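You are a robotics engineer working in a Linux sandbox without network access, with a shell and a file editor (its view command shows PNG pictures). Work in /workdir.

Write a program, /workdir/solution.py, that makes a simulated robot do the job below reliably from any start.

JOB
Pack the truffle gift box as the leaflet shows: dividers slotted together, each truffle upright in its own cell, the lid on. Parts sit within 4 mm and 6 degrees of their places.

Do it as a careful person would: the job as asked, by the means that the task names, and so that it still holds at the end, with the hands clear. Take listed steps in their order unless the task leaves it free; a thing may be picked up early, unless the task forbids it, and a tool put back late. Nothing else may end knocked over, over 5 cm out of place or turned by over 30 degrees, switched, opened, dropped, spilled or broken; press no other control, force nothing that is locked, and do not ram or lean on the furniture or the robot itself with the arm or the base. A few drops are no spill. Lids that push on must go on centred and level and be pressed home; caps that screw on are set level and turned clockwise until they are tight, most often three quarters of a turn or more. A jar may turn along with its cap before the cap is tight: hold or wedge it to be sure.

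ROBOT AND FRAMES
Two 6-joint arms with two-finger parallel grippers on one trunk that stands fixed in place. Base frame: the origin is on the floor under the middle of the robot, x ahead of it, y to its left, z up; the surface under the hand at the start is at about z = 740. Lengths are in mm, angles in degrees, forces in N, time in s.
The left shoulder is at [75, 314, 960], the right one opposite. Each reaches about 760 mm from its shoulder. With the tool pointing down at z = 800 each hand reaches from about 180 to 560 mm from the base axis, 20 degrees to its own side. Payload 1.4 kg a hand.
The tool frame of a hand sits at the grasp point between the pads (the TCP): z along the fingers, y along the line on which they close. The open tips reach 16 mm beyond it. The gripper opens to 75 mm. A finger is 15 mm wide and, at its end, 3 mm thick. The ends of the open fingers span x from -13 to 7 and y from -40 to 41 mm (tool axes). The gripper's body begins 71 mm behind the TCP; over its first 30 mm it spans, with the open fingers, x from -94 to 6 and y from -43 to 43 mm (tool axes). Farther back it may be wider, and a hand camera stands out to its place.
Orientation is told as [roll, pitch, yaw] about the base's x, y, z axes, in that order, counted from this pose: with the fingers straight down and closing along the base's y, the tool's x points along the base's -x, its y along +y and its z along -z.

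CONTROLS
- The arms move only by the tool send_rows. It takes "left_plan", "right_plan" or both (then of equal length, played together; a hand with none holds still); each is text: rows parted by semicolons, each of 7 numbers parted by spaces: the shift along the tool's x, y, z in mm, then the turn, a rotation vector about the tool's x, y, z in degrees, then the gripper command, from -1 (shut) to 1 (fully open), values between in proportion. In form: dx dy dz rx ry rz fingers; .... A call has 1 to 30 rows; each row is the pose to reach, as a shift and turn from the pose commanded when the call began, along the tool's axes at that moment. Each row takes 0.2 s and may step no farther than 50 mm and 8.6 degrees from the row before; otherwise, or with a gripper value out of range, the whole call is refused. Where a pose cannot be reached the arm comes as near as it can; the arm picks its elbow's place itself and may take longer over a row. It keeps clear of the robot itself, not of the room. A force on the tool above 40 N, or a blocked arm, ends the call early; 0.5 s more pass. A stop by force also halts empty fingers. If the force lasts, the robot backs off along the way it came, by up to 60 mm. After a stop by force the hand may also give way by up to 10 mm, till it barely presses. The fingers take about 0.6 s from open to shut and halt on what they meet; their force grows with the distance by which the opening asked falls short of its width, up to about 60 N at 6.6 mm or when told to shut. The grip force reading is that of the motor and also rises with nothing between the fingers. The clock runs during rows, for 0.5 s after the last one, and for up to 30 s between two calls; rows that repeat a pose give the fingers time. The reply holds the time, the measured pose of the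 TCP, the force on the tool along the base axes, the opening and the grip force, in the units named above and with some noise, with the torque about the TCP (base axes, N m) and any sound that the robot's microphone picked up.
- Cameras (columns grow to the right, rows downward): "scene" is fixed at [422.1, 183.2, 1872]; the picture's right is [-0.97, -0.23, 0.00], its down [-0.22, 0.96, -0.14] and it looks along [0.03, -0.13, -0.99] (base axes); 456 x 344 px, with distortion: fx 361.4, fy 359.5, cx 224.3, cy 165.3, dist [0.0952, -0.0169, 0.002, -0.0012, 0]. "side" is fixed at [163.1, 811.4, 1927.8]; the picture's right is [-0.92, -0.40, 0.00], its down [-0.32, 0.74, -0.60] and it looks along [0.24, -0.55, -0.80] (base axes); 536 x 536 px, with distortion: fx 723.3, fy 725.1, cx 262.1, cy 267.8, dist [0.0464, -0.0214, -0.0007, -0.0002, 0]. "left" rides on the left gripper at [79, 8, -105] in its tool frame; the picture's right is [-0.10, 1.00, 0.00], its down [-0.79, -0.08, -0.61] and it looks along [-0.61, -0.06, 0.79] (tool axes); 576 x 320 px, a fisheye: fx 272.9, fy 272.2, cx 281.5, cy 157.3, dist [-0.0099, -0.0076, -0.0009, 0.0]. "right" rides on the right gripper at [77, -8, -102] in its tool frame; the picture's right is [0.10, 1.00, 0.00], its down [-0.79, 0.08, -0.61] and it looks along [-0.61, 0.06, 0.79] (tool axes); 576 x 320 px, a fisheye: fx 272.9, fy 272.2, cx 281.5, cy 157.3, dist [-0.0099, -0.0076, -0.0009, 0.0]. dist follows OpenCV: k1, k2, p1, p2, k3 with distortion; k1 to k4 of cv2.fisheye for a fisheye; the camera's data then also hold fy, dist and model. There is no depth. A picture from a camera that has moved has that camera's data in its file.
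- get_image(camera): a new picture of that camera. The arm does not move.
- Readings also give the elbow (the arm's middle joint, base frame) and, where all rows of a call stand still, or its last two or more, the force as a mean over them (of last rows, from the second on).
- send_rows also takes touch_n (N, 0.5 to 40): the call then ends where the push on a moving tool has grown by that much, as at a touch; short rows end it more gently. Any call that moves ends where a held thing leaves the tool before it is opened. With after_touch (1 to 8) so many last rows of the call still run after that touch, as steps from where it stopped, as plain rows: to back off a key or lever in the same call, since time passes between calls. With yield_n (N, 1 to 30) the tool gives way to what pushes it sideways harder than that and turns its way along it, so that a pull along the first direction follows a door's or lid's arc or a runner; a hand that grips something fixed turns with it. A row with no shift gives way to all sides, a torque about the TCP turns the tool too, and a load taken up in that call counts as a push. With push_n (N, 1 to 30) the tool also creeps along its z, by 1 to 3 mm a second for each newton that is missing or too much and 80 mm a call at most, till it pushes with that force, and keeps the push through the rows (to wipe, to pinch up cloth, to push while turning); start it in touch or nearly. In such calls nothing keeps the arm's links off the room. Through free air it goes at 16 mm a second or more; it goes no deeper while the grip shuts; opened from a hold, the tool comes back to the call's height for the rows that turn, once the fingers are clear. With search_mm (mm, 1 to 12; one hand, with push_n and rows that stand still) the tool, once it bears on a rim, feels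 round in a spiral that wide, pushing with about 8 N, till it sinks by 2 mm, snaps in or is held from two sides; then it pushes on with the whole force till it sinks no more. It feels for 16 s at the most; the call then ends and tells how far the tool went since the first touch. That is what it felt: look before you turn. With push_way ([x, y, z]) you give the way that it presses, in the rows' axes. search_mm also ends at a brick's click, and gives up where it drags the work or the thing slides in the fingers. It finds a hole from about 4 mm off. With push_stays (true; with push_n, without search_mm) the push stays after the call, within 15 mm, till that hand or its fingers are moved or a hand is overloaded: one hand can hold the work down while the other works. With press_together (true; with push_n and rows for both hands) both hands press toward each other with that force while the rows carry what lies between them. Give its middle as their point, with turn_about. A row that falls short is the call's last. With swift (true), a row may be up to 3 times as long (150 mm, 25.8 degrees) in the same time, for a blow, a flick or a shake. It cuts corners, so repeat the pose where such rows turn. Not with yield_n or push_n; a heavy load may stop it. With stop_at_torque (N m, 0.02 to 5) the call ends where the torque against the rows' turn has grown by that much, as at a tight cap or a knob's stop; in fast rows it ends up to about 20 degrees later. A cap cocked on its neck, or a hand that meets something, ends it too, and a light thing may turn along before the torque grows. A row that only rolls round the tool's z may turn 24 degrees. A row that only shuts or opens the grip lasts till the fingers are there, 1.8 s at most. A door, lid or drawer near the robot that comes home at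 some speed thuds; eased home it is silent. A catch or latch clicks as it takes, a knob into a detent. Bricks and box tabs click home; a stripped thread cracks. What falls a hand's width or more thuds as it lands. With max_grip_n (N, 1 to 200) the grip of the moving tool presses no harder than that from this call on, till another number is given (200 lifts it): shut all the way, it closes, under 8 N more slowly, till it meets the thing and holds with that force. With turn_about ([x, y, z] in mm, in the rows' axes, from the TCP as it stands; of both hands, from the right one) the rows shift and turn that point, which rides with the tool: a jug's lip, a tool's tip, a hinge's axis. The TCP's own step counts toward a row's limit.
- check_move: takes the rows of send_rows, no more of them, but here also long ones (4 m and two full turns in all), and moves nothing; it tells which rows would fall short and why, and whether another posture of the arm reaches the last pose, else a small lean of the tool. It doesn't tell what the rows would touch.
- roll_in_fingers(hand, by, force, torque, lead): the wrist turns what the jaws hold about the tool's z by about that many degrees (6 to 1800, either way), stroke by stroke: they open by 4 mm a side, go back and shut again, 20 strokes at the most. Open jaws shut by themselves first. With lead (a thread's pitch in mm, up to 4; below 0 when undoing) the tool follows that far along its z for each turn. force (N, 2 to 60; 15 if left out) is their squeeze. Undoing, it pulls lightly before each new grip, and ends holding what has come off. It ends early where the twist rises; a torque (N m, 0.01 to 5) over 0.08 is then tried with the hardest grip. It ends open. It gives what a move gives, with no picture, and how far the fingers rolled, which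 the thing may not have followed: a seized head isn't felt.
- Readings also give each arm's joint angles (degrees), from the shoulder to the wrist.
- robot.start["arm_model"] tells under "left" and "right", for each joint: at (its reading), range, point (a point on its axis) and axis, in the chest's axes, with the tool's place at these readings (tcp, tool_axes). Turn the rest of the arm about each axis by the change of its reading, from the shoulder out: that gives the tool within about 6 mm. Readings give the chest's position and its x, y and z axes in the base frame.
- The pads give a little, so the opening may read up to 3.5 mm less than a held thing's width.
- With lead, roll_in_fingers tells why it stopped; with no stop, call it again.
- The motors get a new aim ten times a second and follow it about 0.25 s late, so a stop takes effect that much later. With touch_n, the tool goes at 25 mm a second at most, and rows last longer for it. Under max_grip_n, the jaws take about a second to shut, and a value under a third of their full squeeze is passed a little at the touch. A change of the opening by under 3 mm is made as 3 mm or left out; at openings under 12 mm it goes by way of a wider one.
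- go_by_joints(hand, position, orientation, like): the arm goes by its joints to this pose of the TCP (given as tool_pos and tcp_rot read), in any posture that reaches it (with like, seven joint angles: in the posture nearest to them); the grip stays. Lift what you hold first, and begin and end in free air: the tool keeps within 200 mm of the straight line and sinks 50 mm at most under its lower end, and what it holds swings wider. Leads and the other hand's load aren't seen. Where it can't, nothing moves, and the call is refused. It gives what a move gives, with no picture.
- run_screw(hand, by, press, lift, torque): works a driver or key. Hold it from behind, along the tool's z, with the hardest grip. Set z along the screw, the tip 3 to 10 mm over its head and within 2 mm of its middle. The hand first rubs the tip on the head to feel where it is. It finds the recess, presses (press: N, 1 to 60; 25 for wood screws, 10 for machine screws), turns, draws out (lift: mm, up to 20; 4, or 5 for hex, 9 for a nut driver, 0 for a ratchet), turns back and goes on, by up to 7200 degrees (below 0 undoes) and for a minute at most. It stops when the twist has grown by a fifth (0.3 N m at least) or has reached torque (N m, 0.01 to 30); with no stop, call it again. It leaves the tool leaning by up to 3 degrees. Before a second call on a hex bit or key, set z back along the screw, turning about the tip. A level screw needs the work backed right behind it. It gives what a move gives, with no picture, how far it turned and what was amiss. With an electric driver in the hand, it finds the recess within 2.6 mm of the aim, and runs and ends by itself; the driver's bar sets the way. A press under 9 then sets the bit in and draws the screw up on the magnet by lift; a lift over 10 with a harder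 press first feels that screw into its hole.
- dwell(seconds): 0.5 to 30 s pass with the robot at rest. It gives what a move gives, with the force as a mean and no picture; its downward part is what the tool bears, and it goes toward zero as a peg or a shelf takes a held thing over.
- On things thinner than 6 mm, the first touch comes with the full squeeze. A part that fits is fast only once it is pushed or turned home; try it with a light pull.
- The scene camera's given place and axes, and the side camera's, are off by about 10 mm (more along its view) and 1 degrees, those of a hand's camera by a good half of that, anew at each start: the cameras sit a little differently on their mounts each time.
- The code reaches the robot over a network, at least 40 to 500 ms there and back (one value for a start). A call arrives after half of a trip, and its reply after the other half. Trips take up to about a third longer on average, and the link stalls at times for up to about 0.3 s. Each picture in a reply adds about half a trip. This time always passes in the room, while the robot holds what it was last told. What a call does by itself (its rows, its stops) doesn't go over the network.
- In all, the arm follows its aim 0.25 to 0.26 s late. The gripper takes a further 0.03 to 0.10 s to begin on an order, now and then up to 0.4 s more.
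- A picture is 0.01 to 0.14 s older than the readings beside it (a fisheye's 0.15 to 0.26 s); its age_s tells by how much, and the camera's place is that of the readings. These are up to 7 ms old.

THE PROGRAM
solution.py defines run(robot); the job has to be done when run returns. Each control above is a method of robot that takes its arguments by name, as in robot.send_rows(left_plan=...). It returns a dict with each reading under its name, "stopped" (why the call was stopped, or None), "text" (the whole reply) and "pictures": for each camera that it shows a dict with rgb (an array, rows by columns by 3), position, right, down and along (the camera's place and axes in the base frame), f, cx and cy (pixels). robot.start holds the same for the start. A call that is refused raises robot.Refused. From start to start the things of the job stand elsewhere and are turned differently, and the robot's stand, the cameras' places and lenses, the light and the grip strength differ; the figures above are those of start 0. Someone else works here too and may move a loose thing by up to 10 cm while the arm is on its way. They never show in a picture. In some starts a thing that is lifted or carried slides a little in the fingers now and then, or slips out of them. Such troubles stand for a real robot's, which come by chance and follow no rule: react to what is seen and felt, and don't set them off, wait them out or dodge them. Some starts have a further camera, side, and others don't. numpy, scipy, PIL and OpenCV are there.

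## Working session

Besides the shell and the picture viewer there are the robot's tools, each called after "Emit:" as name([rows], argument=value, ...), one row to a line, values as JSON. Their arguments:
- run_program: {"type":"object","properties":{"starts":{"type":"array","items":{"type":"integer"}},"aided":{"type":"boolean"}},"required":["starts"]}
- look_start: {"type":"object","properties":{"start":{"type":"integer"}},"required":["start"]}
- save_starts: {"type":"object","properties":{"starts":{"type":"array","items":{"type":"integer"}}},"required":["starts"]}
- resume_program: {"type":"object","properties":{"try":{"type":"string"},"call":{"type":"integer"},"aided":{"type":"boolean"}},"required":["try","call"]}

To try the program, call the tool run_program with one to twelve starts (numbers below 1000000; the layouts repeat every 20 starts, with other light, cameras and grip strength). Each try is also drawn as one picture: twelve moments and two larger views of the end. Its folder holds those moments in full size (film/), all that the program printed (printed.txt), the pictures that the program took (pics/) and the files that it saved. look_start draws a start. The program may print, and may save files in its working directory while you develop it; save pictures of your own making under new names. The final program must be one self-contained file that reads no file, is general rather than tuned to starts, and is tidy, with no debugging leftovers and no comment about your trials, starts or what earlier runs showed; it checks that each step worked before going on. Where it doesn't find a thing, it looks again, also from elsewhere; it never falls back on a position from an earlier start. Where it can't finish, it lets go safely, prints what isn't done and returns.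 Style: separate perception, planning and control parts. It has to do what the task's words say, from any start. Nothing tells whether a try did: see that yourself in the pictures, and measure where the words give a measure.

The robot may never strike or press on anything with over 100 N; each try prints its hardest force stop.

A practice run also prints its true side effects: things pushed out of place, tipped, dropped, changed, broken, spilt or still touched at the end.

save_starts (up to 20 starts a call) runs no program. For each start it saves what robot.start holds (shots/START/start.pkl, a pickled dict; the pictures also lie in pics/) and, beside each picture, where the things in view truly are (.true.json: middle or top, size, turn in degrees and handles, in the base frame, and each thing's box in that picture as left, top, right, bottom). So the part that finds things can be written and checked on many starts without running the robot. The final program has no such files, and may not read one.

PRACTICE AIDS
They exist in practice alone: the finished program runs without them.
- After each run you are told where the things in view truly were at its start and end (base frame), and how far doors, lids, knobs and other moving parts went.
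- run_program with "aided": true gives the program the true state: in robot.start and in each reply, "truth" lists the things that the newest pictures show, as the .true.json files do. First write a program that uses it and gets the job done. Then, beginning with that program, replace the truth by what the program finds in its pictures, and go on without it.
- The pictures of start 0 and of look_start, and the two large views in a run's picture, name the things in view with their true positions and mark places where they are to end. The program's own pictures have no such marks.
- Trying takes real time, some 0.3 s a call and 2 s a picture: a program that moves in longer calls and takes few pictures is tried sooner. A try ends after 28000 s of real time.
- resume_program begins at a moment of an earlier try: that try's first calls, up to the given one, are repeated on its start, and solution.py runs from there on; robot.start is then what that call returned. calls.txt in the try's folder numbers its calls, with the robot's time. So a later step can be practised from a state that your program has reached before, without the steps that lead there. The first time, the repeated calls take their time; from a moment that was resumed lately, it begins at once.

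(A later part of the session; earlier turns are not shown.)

```bash
cd /workdir && ls && ls dev | tr '\n' ' ' && wc -l src/*.py && cat dev/e35.py && cat dev/mk.sh
```

```text
dev
notes.txt
old
pics
runs
shots
solution.py
src
start0
base.py bycall.py cam.py cardlog.py col1.py crop.py dbg.py e1.py e10.py e11.py e12.py e13.py e14.py e2.py e20.py e21.py e22.py e23.py e24.py e25.py e26.py e27.py e28.py e29.py e3.py e30.py e31.py e32.py e33.py e34.py e35.py e4.py e5.py e6.py e7.py e8.py e9.py ed.py endcheck.py ends.py final.py fing.py fing2.py g1.py g10.py g2.py g3.py g4.py g5.py g6.py g7.py g8.py g9.py kin0.py lib.py meas.py mem.py mk.sh mont.py n.sh names.py off.py old3.py pics.py plot.py reg1.py reg2.py reg3.py reg4.py replay.py shapes0.py st0.py st1.py st10.py st11.py st2.py st3.py st4.py st5.py st6.py st7.py st8.py st9.py strip.py sum.py t1.py t10.py t11.py t12.py t13.py t14.py t15.py t16.py t17.py t18.py t19.py t2.py t20.py t21.py t22.py t23.py t24.py t25.py t26.py t27.py t28.py t29.py t3.py t30.py t31.py t32.py t33.py t34.py t35.py t36.py t37.py t38.py t39.py t4.py t40.py t41.py t42.py t43.py t44.py t45.py t46.py t47.py t48.py t49.py t5.py t50.py t51.py t52.py t53.py t54.py t6.py t7.py t8.py t9.py track.py truth.py      8 src/05_head.py
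   114 src/10_geom.py
    38 src/20_kin.py
   305 src/25_shapes.py
   171 src/30_view.py
   108 src/35_fit.py
    54 src/40_find.py
   218 src/45_eye.py
   337 src/50_survey.py
   288 src/55_plan.py
   232 src/60_arm.py
   637 src/70_skills.py
   294 src/80_job.py
  2804 total


def main(robot):
    robot.start["pictures"] = robot.get_image(camera="right")["pictures"]
    arm = Arm(robot, 'right'); arm.asked_opening = 0
    def show(tag):
        r = robot.get_image(camera='left'); T = r['truth']
        print(tag, arm.read_pose[:3, 3], arm.force, arm.reply.get('right_wrist_torque'), [(t['name'][:3], *[int(v) for v in t['centre']], t['tilt']) for t in T if 'divider' not in t['name']][:12], [w for w in arm.reply['text'].split('\n') if 'sound' in w.lower() or 'heard' in w.lower()])
    show('start')
    arm.rise(-10, step=3, touching=True); show('pressed')
    arm.rise(11, touching=True); show('eased')
    arm.let_go(48); show('opened')
    arm.rise(70, step=15); show('up')
cd /workdir; cat src/*.py dev/dbg.py dev/$1.py > solution.py; python -c "import ast;ast.parse(open('solution.py').read())"
```

```bash
cd /workdir && cat src/80_job.py
```

```text
class Packer:
    """The job, step by step. A step that runs into trouble is begun again after a fresh look round."""

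    TRIES = 7

    def __init__(self, robot):
        self.robot = robot
        self.left, self.right = self.arms = [Arm(robot, hand) for hand in ("left", "right")]
        self.box, self.lid = Site("box", BOX), Site("lid", LID)
        self.trays = {arm: Site(arm.hand + " tray", TRAY) for arm in self.arms}
        self.box_at_hand = self.troubled = False
        self.taken = None   # for the card under way: its arm, itself, and what else stood on its tray
        self.reopenings = 0
        self.steps = self.plan()

    def plan(self):
        """The steps, as (name, function, its arguments)."""
        return ([("wake the %s arm" % arm.hand, wake, arm) for arm in (self.right, self.left)]
                + [("find the box, the lid and the trays", self.take_overview)]
                + [("calibrate the %s arm" % arm.hand, self.calibrate, arm) for arm in self.arms]
                + [("place a " + kind, self.place_card, kind, place) for kind, place in DIVIDERS]
                + [("place a %s truffle" % kind, self.place_truffle, kind, place) for kind, place in TRUFFLES]
                + [("push the %s tray back" % arm.hand, self.tidy, arm) for arm in self.arms]
                + self.plan_closing())

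    def plan_closing(self):
        return [("check the truffles", self.inspect), ("match the arms", self.match), ("put the lid on", self.close_box),
                ("check the truffles under the lid", self.inspect_closed)]

    def work(self):
        """Goes through the steps, and returns the names of those that aren't done."""
        undone = []
        while self.steps:
            checkpoint(self)
            name, step, *arguments = self.steps[0]
            if not any(self.attempt(name, step, arguments) for _ in range(self.TRIES)):
                if self.carrier or step not in (self.tidy, self.inspect, self.match):
                    break
                undone.append(name)
            self.steps.pop(0)
        return undone + [name for name, *_ in self.steps]

    def attempt(self, name, step, arguments):
        try:
            if self.troubled:
                self.recover()
            step(*arguments)
            self.troubled = False
        except Trouble as trouble:
            print("Trouble (%s): %s" % (name, trouble))
            note("TROUBLE", name, trouble)
            self.troubled = True
        return not self.troubled

    @property
    def carrier(self):
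        """The arm that holds something, if any."""
        return next((arm for arm in self.arms if arm.load), None)

    def use(self, arm):
        """Gives the work space to this arm."""
        for other in self.arms:
            if other is not arm:
                other.park()
        return arm

    def recover(self):
        """Clears the hands, and forgets what may have changed."""
        for arm in self.arms:
            if not arm.load and arm.closed:
                arm.fingers(arm.opening + 4 if arm.opening > 16 else 16)
            if not arm.load:
                arm.forget(self.trays[arm], self.box)
            arm.park()
            if arm.load:
                check_load(arm, arm.eye.view())
            self.trays[arm].things = []
        self.box_at_hand = False
        self.take_overview()

    def take_overview(self):
        """Finds the sites with the fixed cameras, taking further pictures while one of them is in doubt."""
        for arm in self.arms:
            arm.park()
        hints = {site: [] for site in (self.box, self.lid, *self.trays.values())}
        for camera in ("scene", "side", "scene"):
            doubtful = [site for site in hints if site.best_of(hints[site])[0] <= SURE[site.shape]]
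            if doubtful and camera in self.robot.start["pictures"]:
                found = overview(View(self.robot.get_image(camera=camera)["pictures"][camera]))
                for site in doubtful:
                    hints[site] += found[site.name]
        for site in hints:
            site.take_hint(*site.best_of(hints[site]))

    def bring_box(self):
        """Makes sure that the box stands at the work place."""
        for _ in range(4):
            if self.box_at_hand:
                return
            arm = self.use(self.right if self.left.load else self.left)
            find(arm, self.box)
            self.box_at_hand = at_work_place(self.box, 32, 14)
            if not self.box_at_hand:
                fetch_box(arm, self.box)
        raise Trouble("the box doesn't come along")

    def calibrate(self, arm):
        self.bring_box()
        calibrate(self.use(arm), self.box)

    def choose(self, kind):
        """The nearest loose part of this kind, and the arm that has it on its tray. A lying truffle's kind is unsure."""
        def choices(unsure=()):
            return [(arm, thing) for arm, tray in self.trays.items() for thing in tray.things
                    if thing.kind == kind or thing.shape in unsure]

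        for arm in sorted(self.arms, key=lambda arm: len(self.trays[arm].things)):
            if not choices():
                survey(self.use(arm), self.trays[arm], self.box, self.lid)
        options = choices() or choices(TOPPLED if kind in FLAVOURS else ())
        if not options:
            raise Trouble("can't find a " + kind)
        return min(options, key=lambda choice: self.trays[choice[0]].distance(choice[1]))

    def packed(self, kind, place):
        upright = [thing for thing in self.box.things if thing.kind == kind and thing.shape not in TOPPLED]
        return next((thing for thing in upright if np.linalg.norm((thing.place - place)[:3, 3]) < 12), None)

    def rescue(self, arm, site, truffle):
        tray = self.trays[arm]
        rescue(self.use(arm), site, truffle, tray, [self.box, self.lid, *self.trays.values()])
        survey(arm, tray, self.box, self.lid)

    def gather_strays(self):
        """Takes stock of the box, and brings truffles that have gone astray in or near it to a tray."""
        arm = self.use(self.left)
        for _ in range(4):
            survey_box(self.box, look_into(arm, self.box, ROUND_BOX), self.trays.values())
            packed = [self.packed(kind, place) for kind, place in TRUFFLES]
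            strays = [truffle for truffle in self.box.truffles if truffle not in packed]
            note("strays", tell(self.box), len(strays))
            if not strays:
                return
            if not self.trays[arm].things:
                survey(arm, self.trays[arm], self.box, self.lid)
            self.rescue(arm, self.box, max(strays, key=lambda truffle: truffle.place[2, 3]))

    def ready_truffle(self, kind):
        """Like choose. A truffle that lies, or stands where the hand has no room, is looked at again and then set right."""
        for looks in range(5):
            arm, truffle = self.choose(kind)
            place = roomy_place(arm, self.trays[arm], truffle, self.box)
            if place is not None:
                truffle.place = place
                return arm, truffle
            if looks:
                self.rescue(arm, self.trays[arm], truffle)
            else:
                survey(self.use(arm), self.trays[arm], self.box, self.lid)
        raise Trouble("can't stand a %s up" % kind)

    def pick_card(self, kind):
        """Takes up the card that was taken last, if it has gone astray, and otherwise the next one from its tray."""
        if self.taken and self.taken[1].source:
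            arm, _, left_on_tray = self.taken
            self.trays[arm].things = left_on_tray
            site, card = seek_card(self.use(arm), self.trays[arm], self.box, kind)
            if abs(lean_of(card.place)) > STEEPEST:
                take_lying_card(arm, site, card, self.trays[arm], self.box)
            else:
                take_card(arm, site, card)
        else:
            arm, card = self.choose(kind)
            self.taken = arm, card, [thing for thing in self.trays[arm].things if thing is not card]
            pull_tray(self.use(arm), self.trays[arm], card)
            take_card(arm, self.trays[arm], card)

    def place_card(self, kind, place):
        """Brings a divider from its tray to its place in the box, unless it is there."""
        self.bring_box()
        if self.troubled and not self.carrier and not self.packed(kind, place):
            find_seated(self.box, look_into(self.use(self.left), self.box), kind, place)
        if not self.packed(kind, place):
            if not self.carrier:
                self.pick_card(kind)
            if isinstance(self.carrier.load.shape, Dropped):
                hand_over(*sorted(self.arms, key=lambda arm: arm.load is None), self.box)
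            set_card(self.use(self.carrier), self.box, facing_on(self.box, place, -45 * self.carrier.side))
        self.taken = None

    def place_truffle(self, kind, place):
        """The same for a truffle."""
        if self.carrier and self.carrier.load.kind != kind:
            put_back(self.carrier)
        self.bring_box()
        if self.troubled and not self.carrier and not self.packed(kind, place):
            self.gather_strays()
        if not self.packed(kind, place):
            arm, truffle = (self.carrier, self.carrier.load) if self.carrier else self.ready_truffle(kind)
            place = facing_on(self.box, place, -45 * arm.side)
            if not self.use(arm).load:
                take_truffle(arm, self.trays[arm], truffle, place)
            set_truffle(arm, self.box, place)

    def tidy(self, arm):
        tray = self.trays[arm]
        if tray.home is not None:
            return_tray(self.use(arm), tray)

    def inspect(self):
        """Looks at all truffles once more, and sets right those that are missing or off their places."""
        for _ in range(4):
            for kind, place in TRUFFLES:
                self.place_truffle(kind, place)
            views = look_into(self.use(self.left), self.box)
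            for _, place in TRUFFLES:
                check_cell(self.box, views, place)
            parts = [(self.packed(kind, place), place) for kind, place in TRUFFLES]
            note("inspect", *["%+.1f,%+.1f" % tuple(t.place[:2, 3] - p[:2, 3]) if t else None for t, p in parts])
            if not all(truffle for truffle, _ in parts):
                raise Trouble("a truffle is missing from its cell")
            askew = [(truffle, place) for truffle, place in parts if apart(truffle.place, place) > TOLERANCE]
            if not askew:
                return
            for truffle, cell in askew:
                centre_truffle(self.left, self.box, truffle, cell)
        raise Trouble("a truffle stays off its place")

    def match(self):
        self.bring_box()
        self.right.attend(self.lid)   # so that the lid's site keeps the corrections as they are now
        watch_box(self.left, self.box)
        match_arms(self.right, self.left, self.box)

    @property
    def lid_is_over_box(self):
        return apart(self.lid.pose, self.box.last_seen) < BOX_SIZE[1]

    def close_box(self):
        arm, watcher = self.right, self.left
        if not arm.load:
            if self.lid_is_over_box:
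                self.box.pose, self.lid.pose = self.box.last_seen, at_height(self.lid.pose, TABLE_Z + WINDOW)
                watch_box(watcher, self.box)
                if is_closed(watcher, self.box):
                    return
            find(self.use(arm), self.lid)
            take_lid(arm, self.lid)
        self.bring_box()
        watch_box(watcher, self.box)
        see_box(watcher, self.box)
        set_lid(arm, watcher, self.box)

    def inspect_closed(self):
        """The box may have had a jolt while the lid went on: then it is opened, and the last steps are done anew."""
        if jolted_truffles(self.use(self.left), self.box):
            if self.reopenings == 2:
                raise Trouble("a truffle stays off its place")
            print("Truffles have shifted under the lid.")
            self.reopenings += 1
            self.lid.pose = self.box.pose @ lid_seat(self.box)
            self.steps += [("take the lid off again", self.open_box)] + self.plan_closing()

    def open_box(self):
        """Takes the lid back to where it lay, unless it slips off elsewhere."""
        arm = self.use(self.right)
        if not arm.load and self.lid_is_over_box:
            on_box = Site("lid", LID)   # a site of its own, since the arm's errors differ there
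            on_box.pose, on_box.home = at_height(self.lid.pose, lid_seat(self.box)[2, 3] + TABLE_Z), self.lid.home
            arm.attend(self.box)
            find(arm, on_box)
            take_lid(arm, on_box)
        if arm.load:
            self.lid.pose, arm.load.source = self.lid.home, self.lid
            put_back(arm)

    def withdraw(self):
        for arm in sorted(self.arms, key=lambda arm: arm.load is not None):
            with suppress(Trouble):
                if arm.load:
                    put_back(arm)
            with suppress(Trouble):
                arm.let_go(max(arm.opening + 3, 16) if arm.closed else arm.asked_opening)
                arm.park()


def run(robot):
    packer = Packer(robot)
    undone = packer.work()
    packer.withdraw()
    for name in undone:
        print("Not done:", name)
```

Emit:
resume_program(try="104_start9046", call=657, aided=true)

```text
start 9046: the program ran to its end; ended at 1010 s after 10 calls; force stops 0; side effects: none; picture: runs/105_start9046/film.png
truly, at the start (base frame, mm): gift box middle [566.0, -10.0, 759.0], turned -113.0 degrees; long divider middle [658.0, 350.0, 759.0], turned -90.0 degrees; long divider middle [698.0, 350.0, 759.0], turned -90.0 degrees; short divider middle [448.0, -275.0, 759.0], turned -90.0 degrees; short divider middle [483.0, -275.0, 759.0], turned -90.0 degrees; short divider middle [518.0, -275.0, 759.0], turned -90.0 degrees; carob truffle middle [468.0, 437.0, 763.0], turned -90.0 degrees; carob truffle middle [468.0, 379.0, 763.0], turned -90.0 degrees; carob truffle middle [468.0, 321.0, 763.0], turned -90.0 degrees; carob truffle middle [468.0, 263.0, 763.0], turned -90.0 degrees; coconut truffle middle [528.0, 437.0, 763.0], turned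 -90.0 degrees; coconut truffle middle [528.0, 379.0, 763.0], turned -90.0 degrees; coconut truffle middle [528.0, 321.0, 763.0], turned -90.0 degrees; coconut truffle middle [528.0, 263.0, 763.0], turned -90.0 degrees; raspberry truffle middle [588.0, 437.0, 763.0], turned -90.0 degrees; raspberry truffle middle [588.0, 379.0, 763.0], turned -90.0 degrees
truly, at the end (base frame, mm): gift box middle [417.0, 11.0, 759.0], turned -89.0 degrees; long divider middle [396.0, 11.0, 756.0], turned -89.0 degrees; long divider middle [438.0, 12.0, 756.0], turned -89.0 degrees; short divider middle [418.0, 12.0, 756.0], turned -179.0 degrees; short divider middle [417.0, 53.0, 756.0], turned -179.0 degrees; short divider middle [418.0, -31.0, 756.0], turned -179.0 degrees; carob truffle middle [459.0, -50.0, 760.0], turned -118.0 degrees; carob truffle middle [463.0, 71.0, 762.0], turned -114.0 degrees; carob truffle middle [376.0, -52.0, 760.0], turned -101.0 degrees; carob truffle middle [378.0, 78.0, 763.0], turned -92.0 degrees; coconut truffle middle [456.0, -6.0, 760.0], turned -111.0 degrees; coconut truffle middle [380.0, 35.0, 762.0], turned -112.0 degrees; coconut truffle middle [416.0, -52.0, 760.0], turned 173.0 degrees; coconut truffle middle [411.0, 73.0, 762.0], turned -177.0 degrees; raspberry truffle middle [460.0, 32.0, 760.0], turned -111.0 degrees; raspberry truffle middle [379.0, -9.0, 760.0], turned -107.0 degrees
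start [410.   12.5 806. ] [-0.4  0.1  5.9] [-0.06, 0.1, 0.0] [('gif', 417, 11, 759, 0), ('car', 458, -50, 760, 0), ('car', 463, 71, 762, 16), ('car', 376, -53, 760, 0), ('car', 377, 77, 763, 24), ('coc', 456, -7, 760, 0), ('coc', 379, 35, 762, 15), ('coc', 416, -52, 760, 0), ('coc', 411, 73, 762, 57), ('ras', 459, 32, 760, 0), ('ras', 378, -9, 760, 0)] []
pressed [411.3  12.5 802.6] [-3.  -1.2 17.5] [-0.14, 0.08, 0.01] [('gif', 417, 11, 759, 0), ('car', 459, -50, 760, 0), ('car', 463, 71, 762, 16), ('car', 376, -52, 760, 0), ('car', 378, 78, 763, 23), ('coc', 456, -7, 760, 0), ('coc', 380, 35, 762, 15), ('coc', 416, -52, 760, 0), ('coc', 411, 73, 762, 57), ('ras', 460, 32, 760, 0), ('ras', 379, -9, 760, 0)] []
eased [411.3  13.4 805. ] [-1.8 -1.7 -0.6] [0.01, -0.07, -0.01] [('gif', 417, 11, 759, 0), ('car', 459, -50, 760, 0), ('car', 463, 71, 762, 16), ('car', 376, -52, 760, 0), ('car', 378, 78, 763, 23), ('coc', 456, -6, 760, 0), ('coc', 380, 35, 762, 14), ('coc', 416, -52, 760, 0), ('coc', 411, 73, 762, 57), ('ras', 460, 32, 760, 0), ('ras', 379, -9, 760, 0)] []
opened [409.9  12.8 803.9] [ 2.2  2.1 -1.2] [-0.04, -0.06, 0.0] [('gif', 417, 11, 759, 0), ('car', 459, -50, 760, 0), ('car', 463, 71, 762, 16), ('car', 376, -52, 760, 0), ('car', 378, 78, 763, 23), ('coc', 456, -6, 760, 0), ('coc', 380, 35, 762, 14), ('coc', 416, -52, 760, 0), ('coc', 411, 73, 762, 57), ('ras', 460, 32, 760, 0), ('ras', 379, -9, 760, 0)] []
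up [410.3  11.9 871.7] [-0.1  0.2 -2.1] [0.02, -0.03, 0.04] [('gif', 417, 11, 759, 0), ('car', 459, -50, 760, 0), ('car', 463, 71, 762, 16), ('car', 376, -52, 760, 0), ('car', 378, 78, 763, 23), ('coc', 456, -6, 760, 0), ('coc', 380, 35, 762, 14), ('coc', 416, -52, 760, 0), ('coc', 411, 73, 762, 57), ('ras', 460, 32, 760, 0), ('ras', 379, -9, 760, 0)] []
```

```bash
cd /workdir && cat src/70_skills.py
```

```text
def wake(arm):
    """Parks the arm and finds how its camera sits."""
    with suppress(Trouble):
        arm.swing_to(parking_pose(arm.side))
    for yaw in (0, -25, 25):
        arm.move(parking_pose(arm.side) @ turn(z=yaw * arm.side))
        shots = []
        for opening in (20, 45, Arm.OPEN):
            arm.fingers(opening)
            shots.append((arm.eye.picture(), arm.opening))
        if arm.eye.fit_mount(shots):
            break


def missed(site):
    """Notes that the site isn't where it was thought to be, and returns that as a trouble."""
    site.misses.append(site.pose)
    return Trouble("can't find the " + site.name)


def find(arm, site):
    """Looks for the box or the lid where it is thought to be and where it last was, from one side after the other."""
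    arm.attend(site)
    guesses = [site.pose] + [T for T in [site.last_seen] if T is not None and apart(T, site.pose) > 40]
    for ahead, aside, height, yaw in ((-80, 0, 110, 0), (-110, 50, 160, -20), (-110, -50, 160, 20)):
        for site.pose in (T for T in guesses if T[1, 3] * arm.side > -170):
            arm.move(viewpoint(arm, site.pose, ahead, aside, height, yaw, 20), opening=Arm.OPEN)
            if arm.eye.look(site, (UNKNOWN, FAR), least=0.55):
                return
    site.pose = guesses[0]
    raise missed(site)


def hover_over(arm, site, plan_grip, heights, opening):
    """Comes down over a site, looking at each height, and plans anew if it has been shifted. Returns the grip."""
    for _ in range(4):
        grip = plan_grip()
        for height in heights:
            arm.move(shift(z=height) @ site.pose @ grip, opening=opening)
            arm.see(site)
            if apart(arm.pose, site.pose @ grip) > 15:
                break
        else:
            return grip
    raise Trouble("the looks at the %s don't agree" % site.name)


def fetch_box(arm, box):
    """Draws the box to the work place by an end wall."""
    end = inverse(box.pose) @ facing(box.pose, 90 * arm.side)
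    depth, opening = (9, 14) if box.things else (12, 30)
    grip = hover_over(arm, box, lambda: end @ wall_grip(arm, box.pose @ end, depth), (45, 18), opening)
    arm.move(box.pose @ grip, step=15, touching=True)
    arm.fingers(2.5, rest=4)
    box.pose = flat_pose(*WORK_PLACE, TABLE_Z, 90 * arm.side) @ inverse(end)
    arm.move(shift(z=1) @ box.pose @ grip, step=15, touching=True)
    arm.fingers(min(opening, 20))
    arm.move(shift(z=50) @ arm.pose)


def calibrate(arm, box):
    """Learns the arm's errors by looking at the box from three sides."""
    sightings = []
    arm.attend(box)
    for ahead, aside, height, yaw in ((-60, 0, 110, 0), (-20, 55, 90, -35), (-20, -55, 90, 35)):
        arm.move(viewpoint(arm, box.pose, ahead, aside, height, yaw), opening=Arm.OPEN)
        arm.see(box, *((NEAR, UNKNOWN) if sightings else (UNKNOWN, FAR)))
        sightings.append((arm.read_pose, inverse(arm.pose) @ box.pose))
        if not arm.eye.learn(box, sightings):
            arm.set_errors(np.zeros(3), np.zeros(3))
            raise Trouble("the looks at the box don't agree")


def look_round(arm, site, stances, spot=np.eye(4)):
    """Views of a spot in the site's frame, posed in that frame."""
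    views = []
    arm.attend(site)
    for ahead, aside, height, yaw in stances:
        arm.move(viewpoint(arm, site.pose @ spot, ahead, aside, height + spot[2, 3], yaw), opening=Arm.OPEN)
        view = arm.eye.look(site, [(*spread, 1.5, 0.4) for spread in ((4, 1) if views else (18, 2.5), (35, 6))])
        views += [view] if view else []
    if not views:
        raise missed(site)
    return views


def next_stances(tray):
    tray.surveys += 1
    return ROUND_TRAY + SURVEY_SHIFTS[(tray.surveys - 1) % len(SURVEY_SHIFTS)]


def survey(arm, tray, box, lid):
    """Finds the dividers and the truffles on the tray and next to it."""
    tray.earlier, tray.things = tray.truffles or tray.earlier, []
    views = look_round(arm, tray, next_stances(tray))
    survey_tray(tray, views, box, lid)
    arm.eye.grey = views[0].grey
    note("survey", tell(tray))


def seek_card(arm, tray, box, kind):
    """Finds a card that was lost on its way from the tray to the box; returns it and the site that it is near."""
    for site, stances in ((tray, next_stances(tray)), (box, ROUND_BOX)):
        middle = spot_card(site, without_cards(look_round(arm, site, stances), site, (tray, box)))
        if middle is not None:
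            views = without_cards(look_round(arm, site, ROUND_CARD, middle), site, (tray, box))
            card = find_dropped(views, kind, middle, parts_of((tray, box), site.pose))
            if card:
                note("sought", (site.pose @ card.place @ shift(z=11))[:3, 3], heading(site.pose @ card.place), float(lean_of(card.place)), truth(kind, site.pose @ card.place))
                return site, card
    raise Trouble("can't find the lost " + kind)


def aim_at(arm, site, thing, grip, heights, opening):
    """Comes down over a thing, looking at each height; grip is the tool's pose in the thing's frame."""
    arm.attend(site)
    for height in heights:
        for _ in range(3):
            arm.move(shift(z=height) @ site.pose @ thing.place @ grip, opening=opening)
            if site.fit(thing, [arm.see(site, NEAR)], (4, 3, 1)) < 0.45:
                raise Trouble("lost sight of the " + thing.kind)
            if apart(arm.pose, site.pose @ thing.place @ grip) < 3 + height / 8:
                break


def pull_tray(arm, tray, wanted):
    """Draws the tray near by a divider, till the hand can take all of them upright."""
    def reach_with(card, way, spare):
        return arm.reaches(shift(-way, 0, 60) @ tray.pose @ card.place @ card_pinch(card.shape), spare)

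    def hook(height):
        above = shift(z=height) @ tray.pose @ cards[0].place
        return inverse(above) @ least_lean(arm, lambda roll: card_grip(above, depth=11, roll=roll * arm.side))

    cards = sorted((thing for thing in tray.things if isinstance(thing.shape, Divider)), key=tray.distance)
    for card in cards:
        card.place = facing_on(tray, card.place, -45 * arm.side)
    if reach_with(wanted, 0, 8):
        return
    way = next((way for way in range(0, 200, 10) if reach_with(cards[-1], way, 22)), None)
    if way is None:
        raise Trouble("can't reach the " + wanted.kind)
    for height in (70, 25):
        aim_at(arm, tray, cards[0], hook(height), (height,), 18)
    start = tray.pose @ cards[0].place
    hooked = start @ hook(0)
    tray.home = tray.pose if tray.home is None else tray.home
    arm.move(hooked, step=15)
    # The wrist bends under the pull and would lift the card, so the path sinks.
    end = card_grip(shift(-way - 35, -8 * arm.side) @ start, depth=20)
    arm.move(shift(-30, 0, -8) @ hooked, end, step=10, touching=True)
    slack = shift(6) @ card_grip(flat_pose(*arm.pose[:2, 3], start[2, 3], heading(start)), depth=18)
    arm.move(slack, step=10, touching=True)
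    tray.pose = shift(*(arm.pose[:2, 3] - start[:2, 3]) + (3, 0)) @ tray.pose
    arm.rise(45)
    arm.see(tray, (8, 3, 2, 0.5))
    note("pulled", tray.pose[:3, 3], heading(tray.pose), truth("long"))


def return_tray(arm, tray):
    """Pushes the tray back to where it stood, with a fingertip on each side of its near edge's middle."""
    arm.attend(tray)
    for _ in range(4):
        arm.move(viewpoint(arm, tray.pose, -125, 0, 130), opening=Arm.OPEN)
        arm.see(tray, (10, 4, 1.5, 0.4))
        note("pushed", tray.pose[:3, 3], heading(tray.pose), tray.home[:3, 3], heading(tray.home))
        if apart(tray.pose, tray.home) < 30:
            return
        edge = (-TRAY_SIZE[0], 0, 2)
        start, end = facing(tray.pose, 0) @ tips_at(edge), facing(tray.home, 0) @ tips_at(edge, pitch=10)
        arm.move(shift(-14, 0, 70) @ start, shift(-14, 0, 20) @ start)
        arm.move(shift(-14) @ start, shift(15) @ start, shift(25) @ end, step=10, touching=True)
        tray.pose = shift(*(arm.pose[:2, 3] - start[:2, 3])) @ tray.pose
        arm.move(shift(-20) @ arm.pose, shift(-20, 0, 70) @ arm.pose)
    raise Trouble("the %s doesn't slide back" % tray.name)


def see_box(arm, box, **options):
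    """The two arms' errors differ, so this allows more than the box is fetched to."""
    view = arm.see(box, **options)
    if not at_work_place(box, 70, 22):
        raise Trouble("the box has moved")
    return view


def offset(arm, box, place, **options):
    """Looks how far the load is from a place in the box, along that place's axes."""
    miss = untwist(inverse(place) @ arm.eye.hand_in(see_box(arm, box, **options)) @ arm.load.held)
    note("offset", miss, truth("box"), truth(arm.load.kind, box.pose @ place))
    return miss


def check_grip(arm):
    """A thick load has gone if the fingers shut; a pinched one if the grip stays slack, also one step narrower."""
    load = arm.load
    for remedy in (arm.move, arm.nudge):
        if arm.pinching and arm.grip_force < SLACK:
            remedy()
    gone = arm.grip_force < SLACK if arm.pinching else arm.opening < 16
    arm.load = None if gone else load
    if gone:
        raise Trouble("the %s isn't in the fingers" % load.kind)


def check_load(arm, view):
    """Finds whether the load is still in the fingers, and how it lies there now."""
    load = arm.load
    if load.shape in UPRIGHT.values():
        held = arm.eye.card_in_hand(view, load.shape, load.held)
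        if held is None:
            arm.load = None
            raise Trouble("the %s isn't in the fingers" % load.kind)
    else:
        check_grip(arm)
        held = arm.eye.in_hand(view, TRUFFLE, load.held, (2, 0.3, 2, 0.01, 0.01, 0.01)) if load.shape is TRUFFLE else None
    load.held = load.held if held is None else held


def put_back(arm):
    """Sets the load down where it was taken from."""
    site = arm.load.source
    arm.attend(site)
    down = arm.carrying_to(site.pose @ arm.load.place)
    arm.move(at_height(arm.pose, TABLE_Z + 110), at_height(down, TABLE_Z + 110), touching=True)
    arm.move(down, step=10, touching=True)
    arm.let_go(arm.opening + 8)
    arm.rise(60, step=15)


def straddle_card(arm, site, card):
    """Sets the fingers astride a card's top. If it leans, they lean part of the way, and their closing does the rest."""
    card.place = facing_on(site, card.place, -45 * arm.side)
    roll = pinch_roll(arm, card.shape, site.pose @ card.place)
    grip = card_pinch(card.shape, roll)
    aim_at(arm, site, card, grip, (45, 14), 14 + 0.4 * abs(roll))
    arm.settle(site.pose @ card.place @ grip, within=1.2)
    error = untwist(inverse(site.pose @ card.place) @ arm.pose @ inverse(grip))
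    card.held = inverse(twist(error * IN_PLANE) @ card_pinch(card.shape))


def take_card(arm, site, card):
    straddle_card(arm, site, card)
    arm.grip(site, card, 30)
    arm.rise(12, step=4, rest=0, touching=True)
    arm.rise(60)


def take_lying_card(arm, site, card, tray, box):
    """Lifts a card by its edges, so lightly that it doesn't buckle. If the fingers don't get down, they try elsewhere."""
    if card.place[2, 1] * arm.side < 0:
        card.place = card.place @ turn(z=180)
    blocked = []
    while True:
        grip, opening = edge_pinch(arm, site, card, box, parts_of((tray, box)), blocked)
        hover_over(arm, site, lambda: card.place @ grip, (50, 18), opening)
        arm.move(site.pose @ card.place @ grip, step=5, touching=True)
        short = max(arm.pose[2, 3] - arm.goal[2, 3], 0)
        if short < 6:
            break
        blocked.append(grip)
        arm.rise(50)
    arm.rise(short, touching=True)
    card.shape, card.held = Dropped(card.shape), inverse(grip)
    arm.grip(site, card, 4)
    arm.rise(12, step=4, rest=0, touching=True)
    arm.rise(58, step=15)
    check_grip(arm)


def hand_over(giver, taker, box):
    """Turns a card that is held by its edges upright, and passes it to the other hand, which takes it by its faces."""
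    giver.attend(box)
    grip = inverse(giver.load.held)
    giver.move(meeting_place(giver, box, 90, 160) @ grip, meeting_pose(giver, box, grip), step=20)
    check_grip(giver)
    air = Site("air", AIR)
    air.pose = shift(z=TABLE_Z)
    middle = inverse(air.pose) @ giver.pose @ giver.load.held @ shift(z=CARD_HEIGHT / 2)
    taker.attend(box)
    card = find_dropped(look_round(taker, air, ROUND_CARD, middle), giver.load.kind, middle, [])
    note("meet", (air.pose @ middle)[:3, 3], card and ((air.pose @ card.place @ shift(z=11))[:3, 3], heading(card.place), float(lean_of(card.place))), truth(giver.load.kind, middle))
    if not card or abs(lean_of(card.place)) > STEEPEST:
        raise Trouble("lost sight of the " + giver.load.kind)
    straddle_card(taker, air, card)
    with suppress(Trouble):   # the card may turn out of the giver's light grip, which is told as a loss
        taker.shut(30)
    taker.grip(air, card, 30)
    card.source, card.place = giver.load.source, giver.load.place
    giver.let_go(ASTRIDE)
    giver.move(giver.goal @ shift(z=-50), step=15)
    taker.rise(25)
    giver.park()


def carry_over(arm, box, place):
    """Brings the load to a place over the box, also if the box has been shifted; returns the view from there."""
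    arm.attend(box)
    for _ in range(3):
        arm.move(arm.carrying_to(box.pose @ place))
        view = see_box(arm, box)
        if apart(arm.pose, arm.carrying_to(box.pose @ place)) < 8:
            return view
    raise Trouble("the looks at the box don't agree")


def level_card(arm, box, rest, press):
    """Stands the card on something flat, so that it turns level in a light grip."""
    card = arm.load
    check_load(arm, carry_over(arm, box, at_height(rest, CLEAR)))
    arm.move(arm.carrying_to(box.pose @ at_height(rest, WINDOW + 12)), step=10, rest=0, touching=True, max_grip_n=5)
    eased = arm.grip_force < 15   # if the jaws keep their grip, the card can't give way, so it lands slowly
    arm.move(arm.carrying_to(box.pose @ shift(z=-press) @ rest), step=10 if eased else 3, touching=True)
    believed = arm.eye.hand_in(see_box(arm, box, keep=False)) @ card.held
    slip = untwist(inverse(believed) @ flat_pose(*believed[:2, 3], rest[2, 3], heading(believed)))
    note("level", slip, truth(card.kind, box.pose @ rest))
    if slip[2] < -8:
        raise Trouble("the %s doesn't get down into the box" % card.kind)
    card.held = card.held @ twist(slip * IN_PLANE)
    arm.fingers(0, rest=2, max_grip_n=60)
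    arm.move(arm.carrying_to(box.pose @ at_height(rest, WINDOW + 2)), step=10)
    see_box(arm, box)


def skew(card, miss):
    """How far the card's worse end is off its line."""
    return abs(miss[1]) + card.shape.half * abs(np.radians(miss[5]))


def line_up_card(arm, box, hover):
    """Turns the card straight between the walls, which centre it lengthwise, and brings it over its slots.

    Each correction ends on the way down, so that the joints' friction acts as it will in the slots.
    Returns False if the card has come to rest on something.
    """
    card, goal = arm.load, arm.carrying_to(box.pose @ hover)
    arm.move(shift(z=2) @ goal, step=7, rest=0, touching=True)
    for _ in range(5):
        arm.move(shift(z=6) @ goal, goal, step=7, touching=True)
        miss = offset(arm, box, hover)
        if miss[2] > 2 and arm.force[2] > 6:
            return False
        card.held = card.held @ shift(np.clip(miss[0], -1, 1) - miss[0])
        if skew(card, miss) < 1.0 and miss[2] < 2:
            break
        goal = arm.steered_to(arm.carrying_to(box.pose @ hover))
    return True


def regrip_card(arm, box, place, height):
    """Takes a new hold of a card that stands in its slots, this far above its place. It may drop meanwhile."""
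    grip = card_pinch(arm.load.shape)
    arm.move(shift(z=1) @ arm.pose, touching=True)
    arm.fingers(12)
    arm.settle(box.pose @ shift(z=height / 3) @ place @ grip, within=1.5, tries=2)
    arm.shut(30)
    arm.load.held = inverse(grip)


def slot_card(arm, box, place):
    """Lowers the card and tells whether it is home. It is pushed only lightly, since it wedges in the box if it tilts.

    If it has slid in the fingers, these may be what keeps it from going home.
    """
    card = arm.load
    arm.sink(HOVER - BOX_WALL + 9)
    miss = offset(arm, box, place, keep=False)
    if 2 < miss[2] < 8:
        arm.rise(-miss[2] - 2, step=3, touching=True)
        miss = offset(arm, box, place, keep=False)
    if skew(card, miss) > 3.5:
        return False
    if 3 <= miss[2] < CARD_HEIGHT - 3.5 and np.linalg.norm((card_pinch(card.shape) @ card.held)[:3, 3]) > 5:
        regrip_card(arm, box, place, miss[2])
    return miss[2] < 3


def set_card(arm, box, place):
    card = arm.load
    for press, aside in ((10, 0), (6, 0), (6, -1), (6, 1), (6, -2), (6, 2)):
        level_card(arm, box, card_rest(card.shape, place), press)
        hover = at_height(place, HOVER) @ shift(y=aside)
        if line_up_card(arm, box, hover) and slot_card(arm, box, place):
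            break
        arm.move(*(arm.carrying_to(box.pose @ at_height(hover, z)) for z in (WINDOW, CLEAR)), step=8, touching=True)
    else:
        raise Trouble("the %s doesn't go home" % card.kind)
    arm.let_go(16)
    arm.rise(50)
    if not find_seated(box, look_into(arm, box), card.kind, place):
        raise Trouble("the %s isn't in its slots" % card.kind)


def take_truffle(arm, tray, truffle, cell):
    grip = truffle_grip(cell)
    aim_at(arm, tray, truffle, grip, (30,), AROUND)
    for _ in range(3):
        arm.move(tray.pose @ truffle.place @ grip, step=10)
        view = arm.see(tray, NEAR)
        if tray.fit(truffle, [view]) < 0.45:
            raise Trouble("lost sight of the " + truffle.kind)
        miss = difference(inverse(truffle.place) @ arm.eye.hand_in(view), grip)
        note("reach", miss)
        if np.all(np.abs(miss[:3]) < (2.0, 2.5, 1.3)):
            break
    else:
        if np.any(np.abs(miss[:3]) > 4):
            raise Trouble("can't get at the " + truffle.kind)
    truffle.held = centred(inverse(arm.eye.hand_in(view)) @ truffle.place, Truffle.CENTRE)
    arm.grip(tray, truffle)
    arm.rise(60, step=15, rest=0, touching=True)
    check_grip(arm)


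def steer(arm, box, tool, within, tries):
    """Works the tool to a pose in the box's frame, by sight."""
    for _ in range(tries):
        miss = difference(arm.eye.hand_in(see_box(arm, box)), tool)
        note("steer", miss)
        if np.hypot(*miss[:2]) < within and -2.5 < miss[2] < 1.3:
            break
        if arm.force[2] > 6:
            raise Trouble("the %s hand doesn't get into the cell" % arm.hand)
        arm.move(arm.steered_to(box.pose @ tool), step=5, touching=True)


def enter_cell(arm, box, tool):
    """Lowers the tool to a pose in the box's frame, with a stop above the dividers."""
    arm.settle(box.pose @ shift(z=12) @ tool, within=1.5, tries=2)
    steer(arm, box, shift(z=12) @ tool, 2.0, 2)
    arm.move(arm.steered_to(box.pose @ tool), step=6, touching=True)
    steer(arm, box, tool, 1.1, 3)


def set_truffle(arm, box, place):
    """Stands the truffle in its cell. The fingers narrow on their way out, so that they can't take the dividers along."""
    truffle = arm.load
    check_load(arm, carry_over(arm, box, shift(z=48) @ place))
    enter_cell(arm, box, place @ shift(*RELEASE) @ inverse(truffle.held))
    check_grip(arm)
    arm.let_go(IN_CELL)
    truffle.place = place
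    box.things.append(truffle)
    arm.rise(13, step=5, touching=True)
    arm.fingers(IN_CELL - 5, rest=2)
    arm.rise(32, step=16)
    view = see_box(arm, box)
    if box.fit(truffle, [view], (3, 3, 1)) < 0.55 or not flavour(box, [view], truffle):
        check_cell(box, look_into(arm, box), place)
    if truffle not in box.things:
        raise Trouble("the %s isn't in its cell" % truffle.kind)
    note("placed", untwist(inverse(place) @ truffle.place)[:2], 1.2, truth("box"), truth(truffle.kind, box.pose @ place))


def centre_truffle(arm, box, truffle, cell):
    tool, opening = centring_pinch(arm, box, truffle, cell)
    arm.attend(box)
    arm.move(at_height(arm.goal, max(arm.goal[2, 3], TABLE_Z + 80)), box.pose @ shift(z=40) @ tool, opening=IN_CELL)
    see_box(arm, box)
    enter_cell(arm, box, tool)
    with suppress(Trouble):   # the fingers may ride over its top, which is told as a loss
        arm.fingers(opening, rest=5, max_grip_n=GENTLE)
    arm.fingers(opening + 7)
    arm.rise(40, step=10)
    box.fit(truffle, [see_box(arm, box)], (3, 3, 1))
    note("centred", truffle.place[:2, 3] - cell[:2, 3], truth(truffle.kind, box.pose @ cell))


def look_into(arm, box, viewpoints=INTO_CELLS):
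    views = []
    arm.attend(box)
    for stance in viewpoints:
        arm.move(viewpoint(arm, box.pose, *stance), opening=Arm.OPEN)
        views.append(see_box(arm, box))
    return views


def take_stray(arm, site, truffle, grip):
    """Takes a truffle from wherever it lies. The hand goes by the truffle alone, since the site may be out of view."""
    spot = Site(truffle.kind, truffle.shape)
    spot.pose = site.pose @ truffle.place
    covers = [(shape, inverse(spot.pose) @ T) for shape, T in obstacles([site], spot.pose)]
    arm.attend(site)
    arm.attend(spot)
    arm.move(at_height(arm.goal, max(arm.goal[2, 3], TABLE_Z + 110)), shift(z=75) @ spot.pose @ grip, opening=AROUND - 3)
    for height, spread in ((45, 8), (22, 4), (0, 3)):
        arm.settle(shift(z=height) @ spot.pose @ grip, within=1.5, tries=2)
        arm.see(spot, (spread, 0.001, 1.5, 0.001), covers=covers)
    arm.settle(spot.pose @ grip, within=1.2, tries=2)
    note("stray", spot.pose[:3, 3], truth("truffle", spot.pose))
    arm.grip(site, truffle)
    arm.rise(60, step=15, rest=0, touching=True)


def take_out(arm, box, truffle, cell):
    """Takes a truffle from a cell, where there is room for the fingers only once it is in the middle."""
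    if apart(truffle.place, cell) > 2:
        centre_truffle(arm, box, truffle, cell)
    tool = cell @ truffle_grip(cell)
    arm.attend(box)
    arm.move(at_height(arm.goal, max(arm.goal[2, 3], TABLE_Z + 80)), box.pose @ shift(z=45) @ tool)
    arm.fingers(AROUND, max_grip_n=200)
    arm.fingers(PINCH + STEP - (1 if truffle.shape is TRUFFLE else 0))   # one step short of a hold; a lying one is wider
    see_box(arm, box)
    enter_cell(arm, box, shift(z=RELEASE[2]) @ tool)
    arm.sink(6)
    note("out", difference(arm.eye.hand_in(see_box(arm, box, keep=False)), tool), arm.force, truth("truffle", box.pose @ cell))
    arm.grip(box, truffle)
    arm.rise(15, step=4, rest=0, touching=True)
    arm.rise(45, step=15, rest=0, touching=True)


def rescue(arm, site, truffle, tray, sites):
    """Stands a stray truffle on a free spot of the tray, as nearly upright as one grip allows."""
    parts = obstacles(sites, site.pose @ truffle.place)
    cell = next((place for _, place in TRUFFLES if site.shape is BOX and in_cell(truffle, place)), None)
    if cell is None:
        grip, last_grip = righting_grips(arm, site.pose @ truffle.place, truffle.shape.axis, parts)
    else:
        cell = facing_on(site, cell, -45 * arm.side)
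        last_grip = truffle_grip(cell)
    spot = free_spot(arm, tray, last_grip, parts)
    if cell is None:
        take_stray(arm, site, truffle, grip)
    else:
        take_out(arm, site, truffle, cell)
    truffle.kind, truffle.source, truffle.place, truffle.held = "stray truffle", tray, shift(z=1) @ spot, inverse(last_grip)
    check_grip(arm)
    put_back(arm)
    tray.things.append(truffle)
    note("rescued", truth("truffle", tray.pose @ spot))


def take_lid(arm, site):
    site.pose = facing(site.pose, 90)
    site.home = site.pose if site.home is None else site.home
    arm.attend(site)
    grip = hover_over(arm, site, lambda: knob_grip(arm, (site.pose, site.home)), (35,), 48)
    arm.move(shift(z=20) @ site.pose @ grip)
    arm.settle(site.pose @ grip, within=1.5)
    hand = arm.eye.hand_in(arm.see(site, NEAR, keep=False))
    note("knob", difference(hand, grip))
    lid = Thing("lid", LID, np.eye(4))
    lid.held = centred(inverse(hand), (0, 0, KNOB_FOOT))
    arm.grip(site, lid, 45)
    arm.rise(24, step=6, rest=0, touching=True)
    arm.move(shift(-130, 0, 78) @ arm.goal, step=15)
    check_grip(arm)


def watch_box(arm, box):
    arm.park()
    arm.attend(box)
    arm.move(watching_pose(arm, box), opening=Arm.OPEN)


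def match_arms(arm, watcher, box):
    """Corrects the arm so that it reckons the box to be where the watching arm does."""
    arm.attend(box)
    arm.move(at_height(arm.goal, max(arm.goal[2, 3], TABLE_Z + 105)), lidding_pose(box), opening=Arm.OPEN)
    hand = arm.eye.hand_in(see_box(arm, box))
    see_box(watcher, box)
    note("match", difference(box.pose @ hand, arm.pose))
    arm.correct(difference(box.pose @ hand, arm.pose))


def see_lid(watcher, box, guess, spread=(2, 2, 2, 1, 1, 1)):
    """The lid's pose in the box's frame."""
    view = watcher.see(box, (2, 0.7, 0.3, 0.1), covers=[(LID, guess)], least=0.3)
    hand = watcher.eye.hand_in(view)
    seen = watcher.eye.in_hand(view, LID, inverse(hand) @ guess, spread, (14, 14, 5, 2, 2, 2))
    if seen is None:
        raise Trouble("lost sight of the lid")
    note("lid", untwist(hand @ seen), truth("box"), truth("lid"))
    return hand @ seen


def is_seated(lid, seat):
    miss = untwist(inverse(seat) @ lid)
    return np.hypot(*miss[:2]) < 3.5 and miss[2] < 2.8 and np.hypot(*miss[3:5]) < 1.3 and abs(miss[5]) < 2.5


def is_closed(watcher, box):
    with suppress(Trouble):
        return is_seated(see_lid(watcher, box, lid_seat(box)), lid_seat(box))
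    return False


def set_lid(arm, watcher, box):
    """Puts the lid on and presses it home, guided by the other hand's camera."""
    def moved(lid, goal, spread=(2, 2, 2, 1, 1, 1), touching=False):
        before = arm.pose
        if touching:
            arm.move(goal, step=3, touching=True)
        else:
            arm.settle(goal, within=0.5)
        check_grip(arm)
        return see_lid(watcher, box, inverse(box.pose) @ arm.pose @ inverse(before) @ box.pose @ lid, spread)

    seat = lid_seat(box)
    arm.attend(box)
    arm.move(*(arm.carrying_to(box.pose @ shift(z=z) @ seat) for z in (75, 25)), step=25)
    check_grip(arm)
    lid = see_lid(watcher, box, shift(z=25) @ seat, (5, 5, 5, 3, 3, 3))
    for aside in ((0, 0), (0, 1), (-1, 0), (1, -1), (0, -1), (1, 0)):
        above = seat @ shift(*aside, LID_SKIRT + 4) @ shift(*LID_LEAD)
        for _ in range(4):
            lid = moved(lid, box.pose @ above @ inverse(box.pose @ lid) @ arm.pose)
            miss = untwist(inverse(above) @ lid)
            if np.abs(miss[:2]).max() + 1.5 * abs(miss[5]) < 0.8:
                break
        lid = moved(lid, shift(z=-LID_SKIRT - 8 - miss[2]) @ arm.goal, (2, 2, 3, 2, 2, 1), touching=True)
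        if is_seated(lid, seat):
            break
        lid = moved(lid, shift(z=LID_SKIRT + 10) @ arm.goal, (2, 2, 3, 2, 2, 1), touching=True)
    else:
        raise Trouble("the lid doesn't go on")
    arm.rise(-10, step=3, touching=True)
    arm.rise(11, touching=True)
    arm.let_go(48)
    arm.rise(70, step=15)
    if not is_closed(watcher, box):
        raise Trouble("the lid didn't stay on")


def jolted_truffles(arm, box):
    """Looks through the lid's panes, and returns the truffles that are off their places."""
    lid = Thing("lid", LID_FRAME, lid_seat(box))
    box.things.append(lid)
    try:
        views = look_into(arm, box)
        seen = [truffle for truffle in box.truffles if box.fit(truffle, views, (3, 3, 1)) > 0.55]
    finally:
        box.things.remove(lid)
    note("through", *["%+.1f,%+.1f" % tuple(t.place[:2, 3] - min((p for _, p in TRUFFLES), key=lambda p: apart(p, t.place))[:2, 3]) for t in seen])
    return [truffle for truffle in seen if min(apart(truffle.place, place) for _, place in TRUFFLES) > JOLTED]
```

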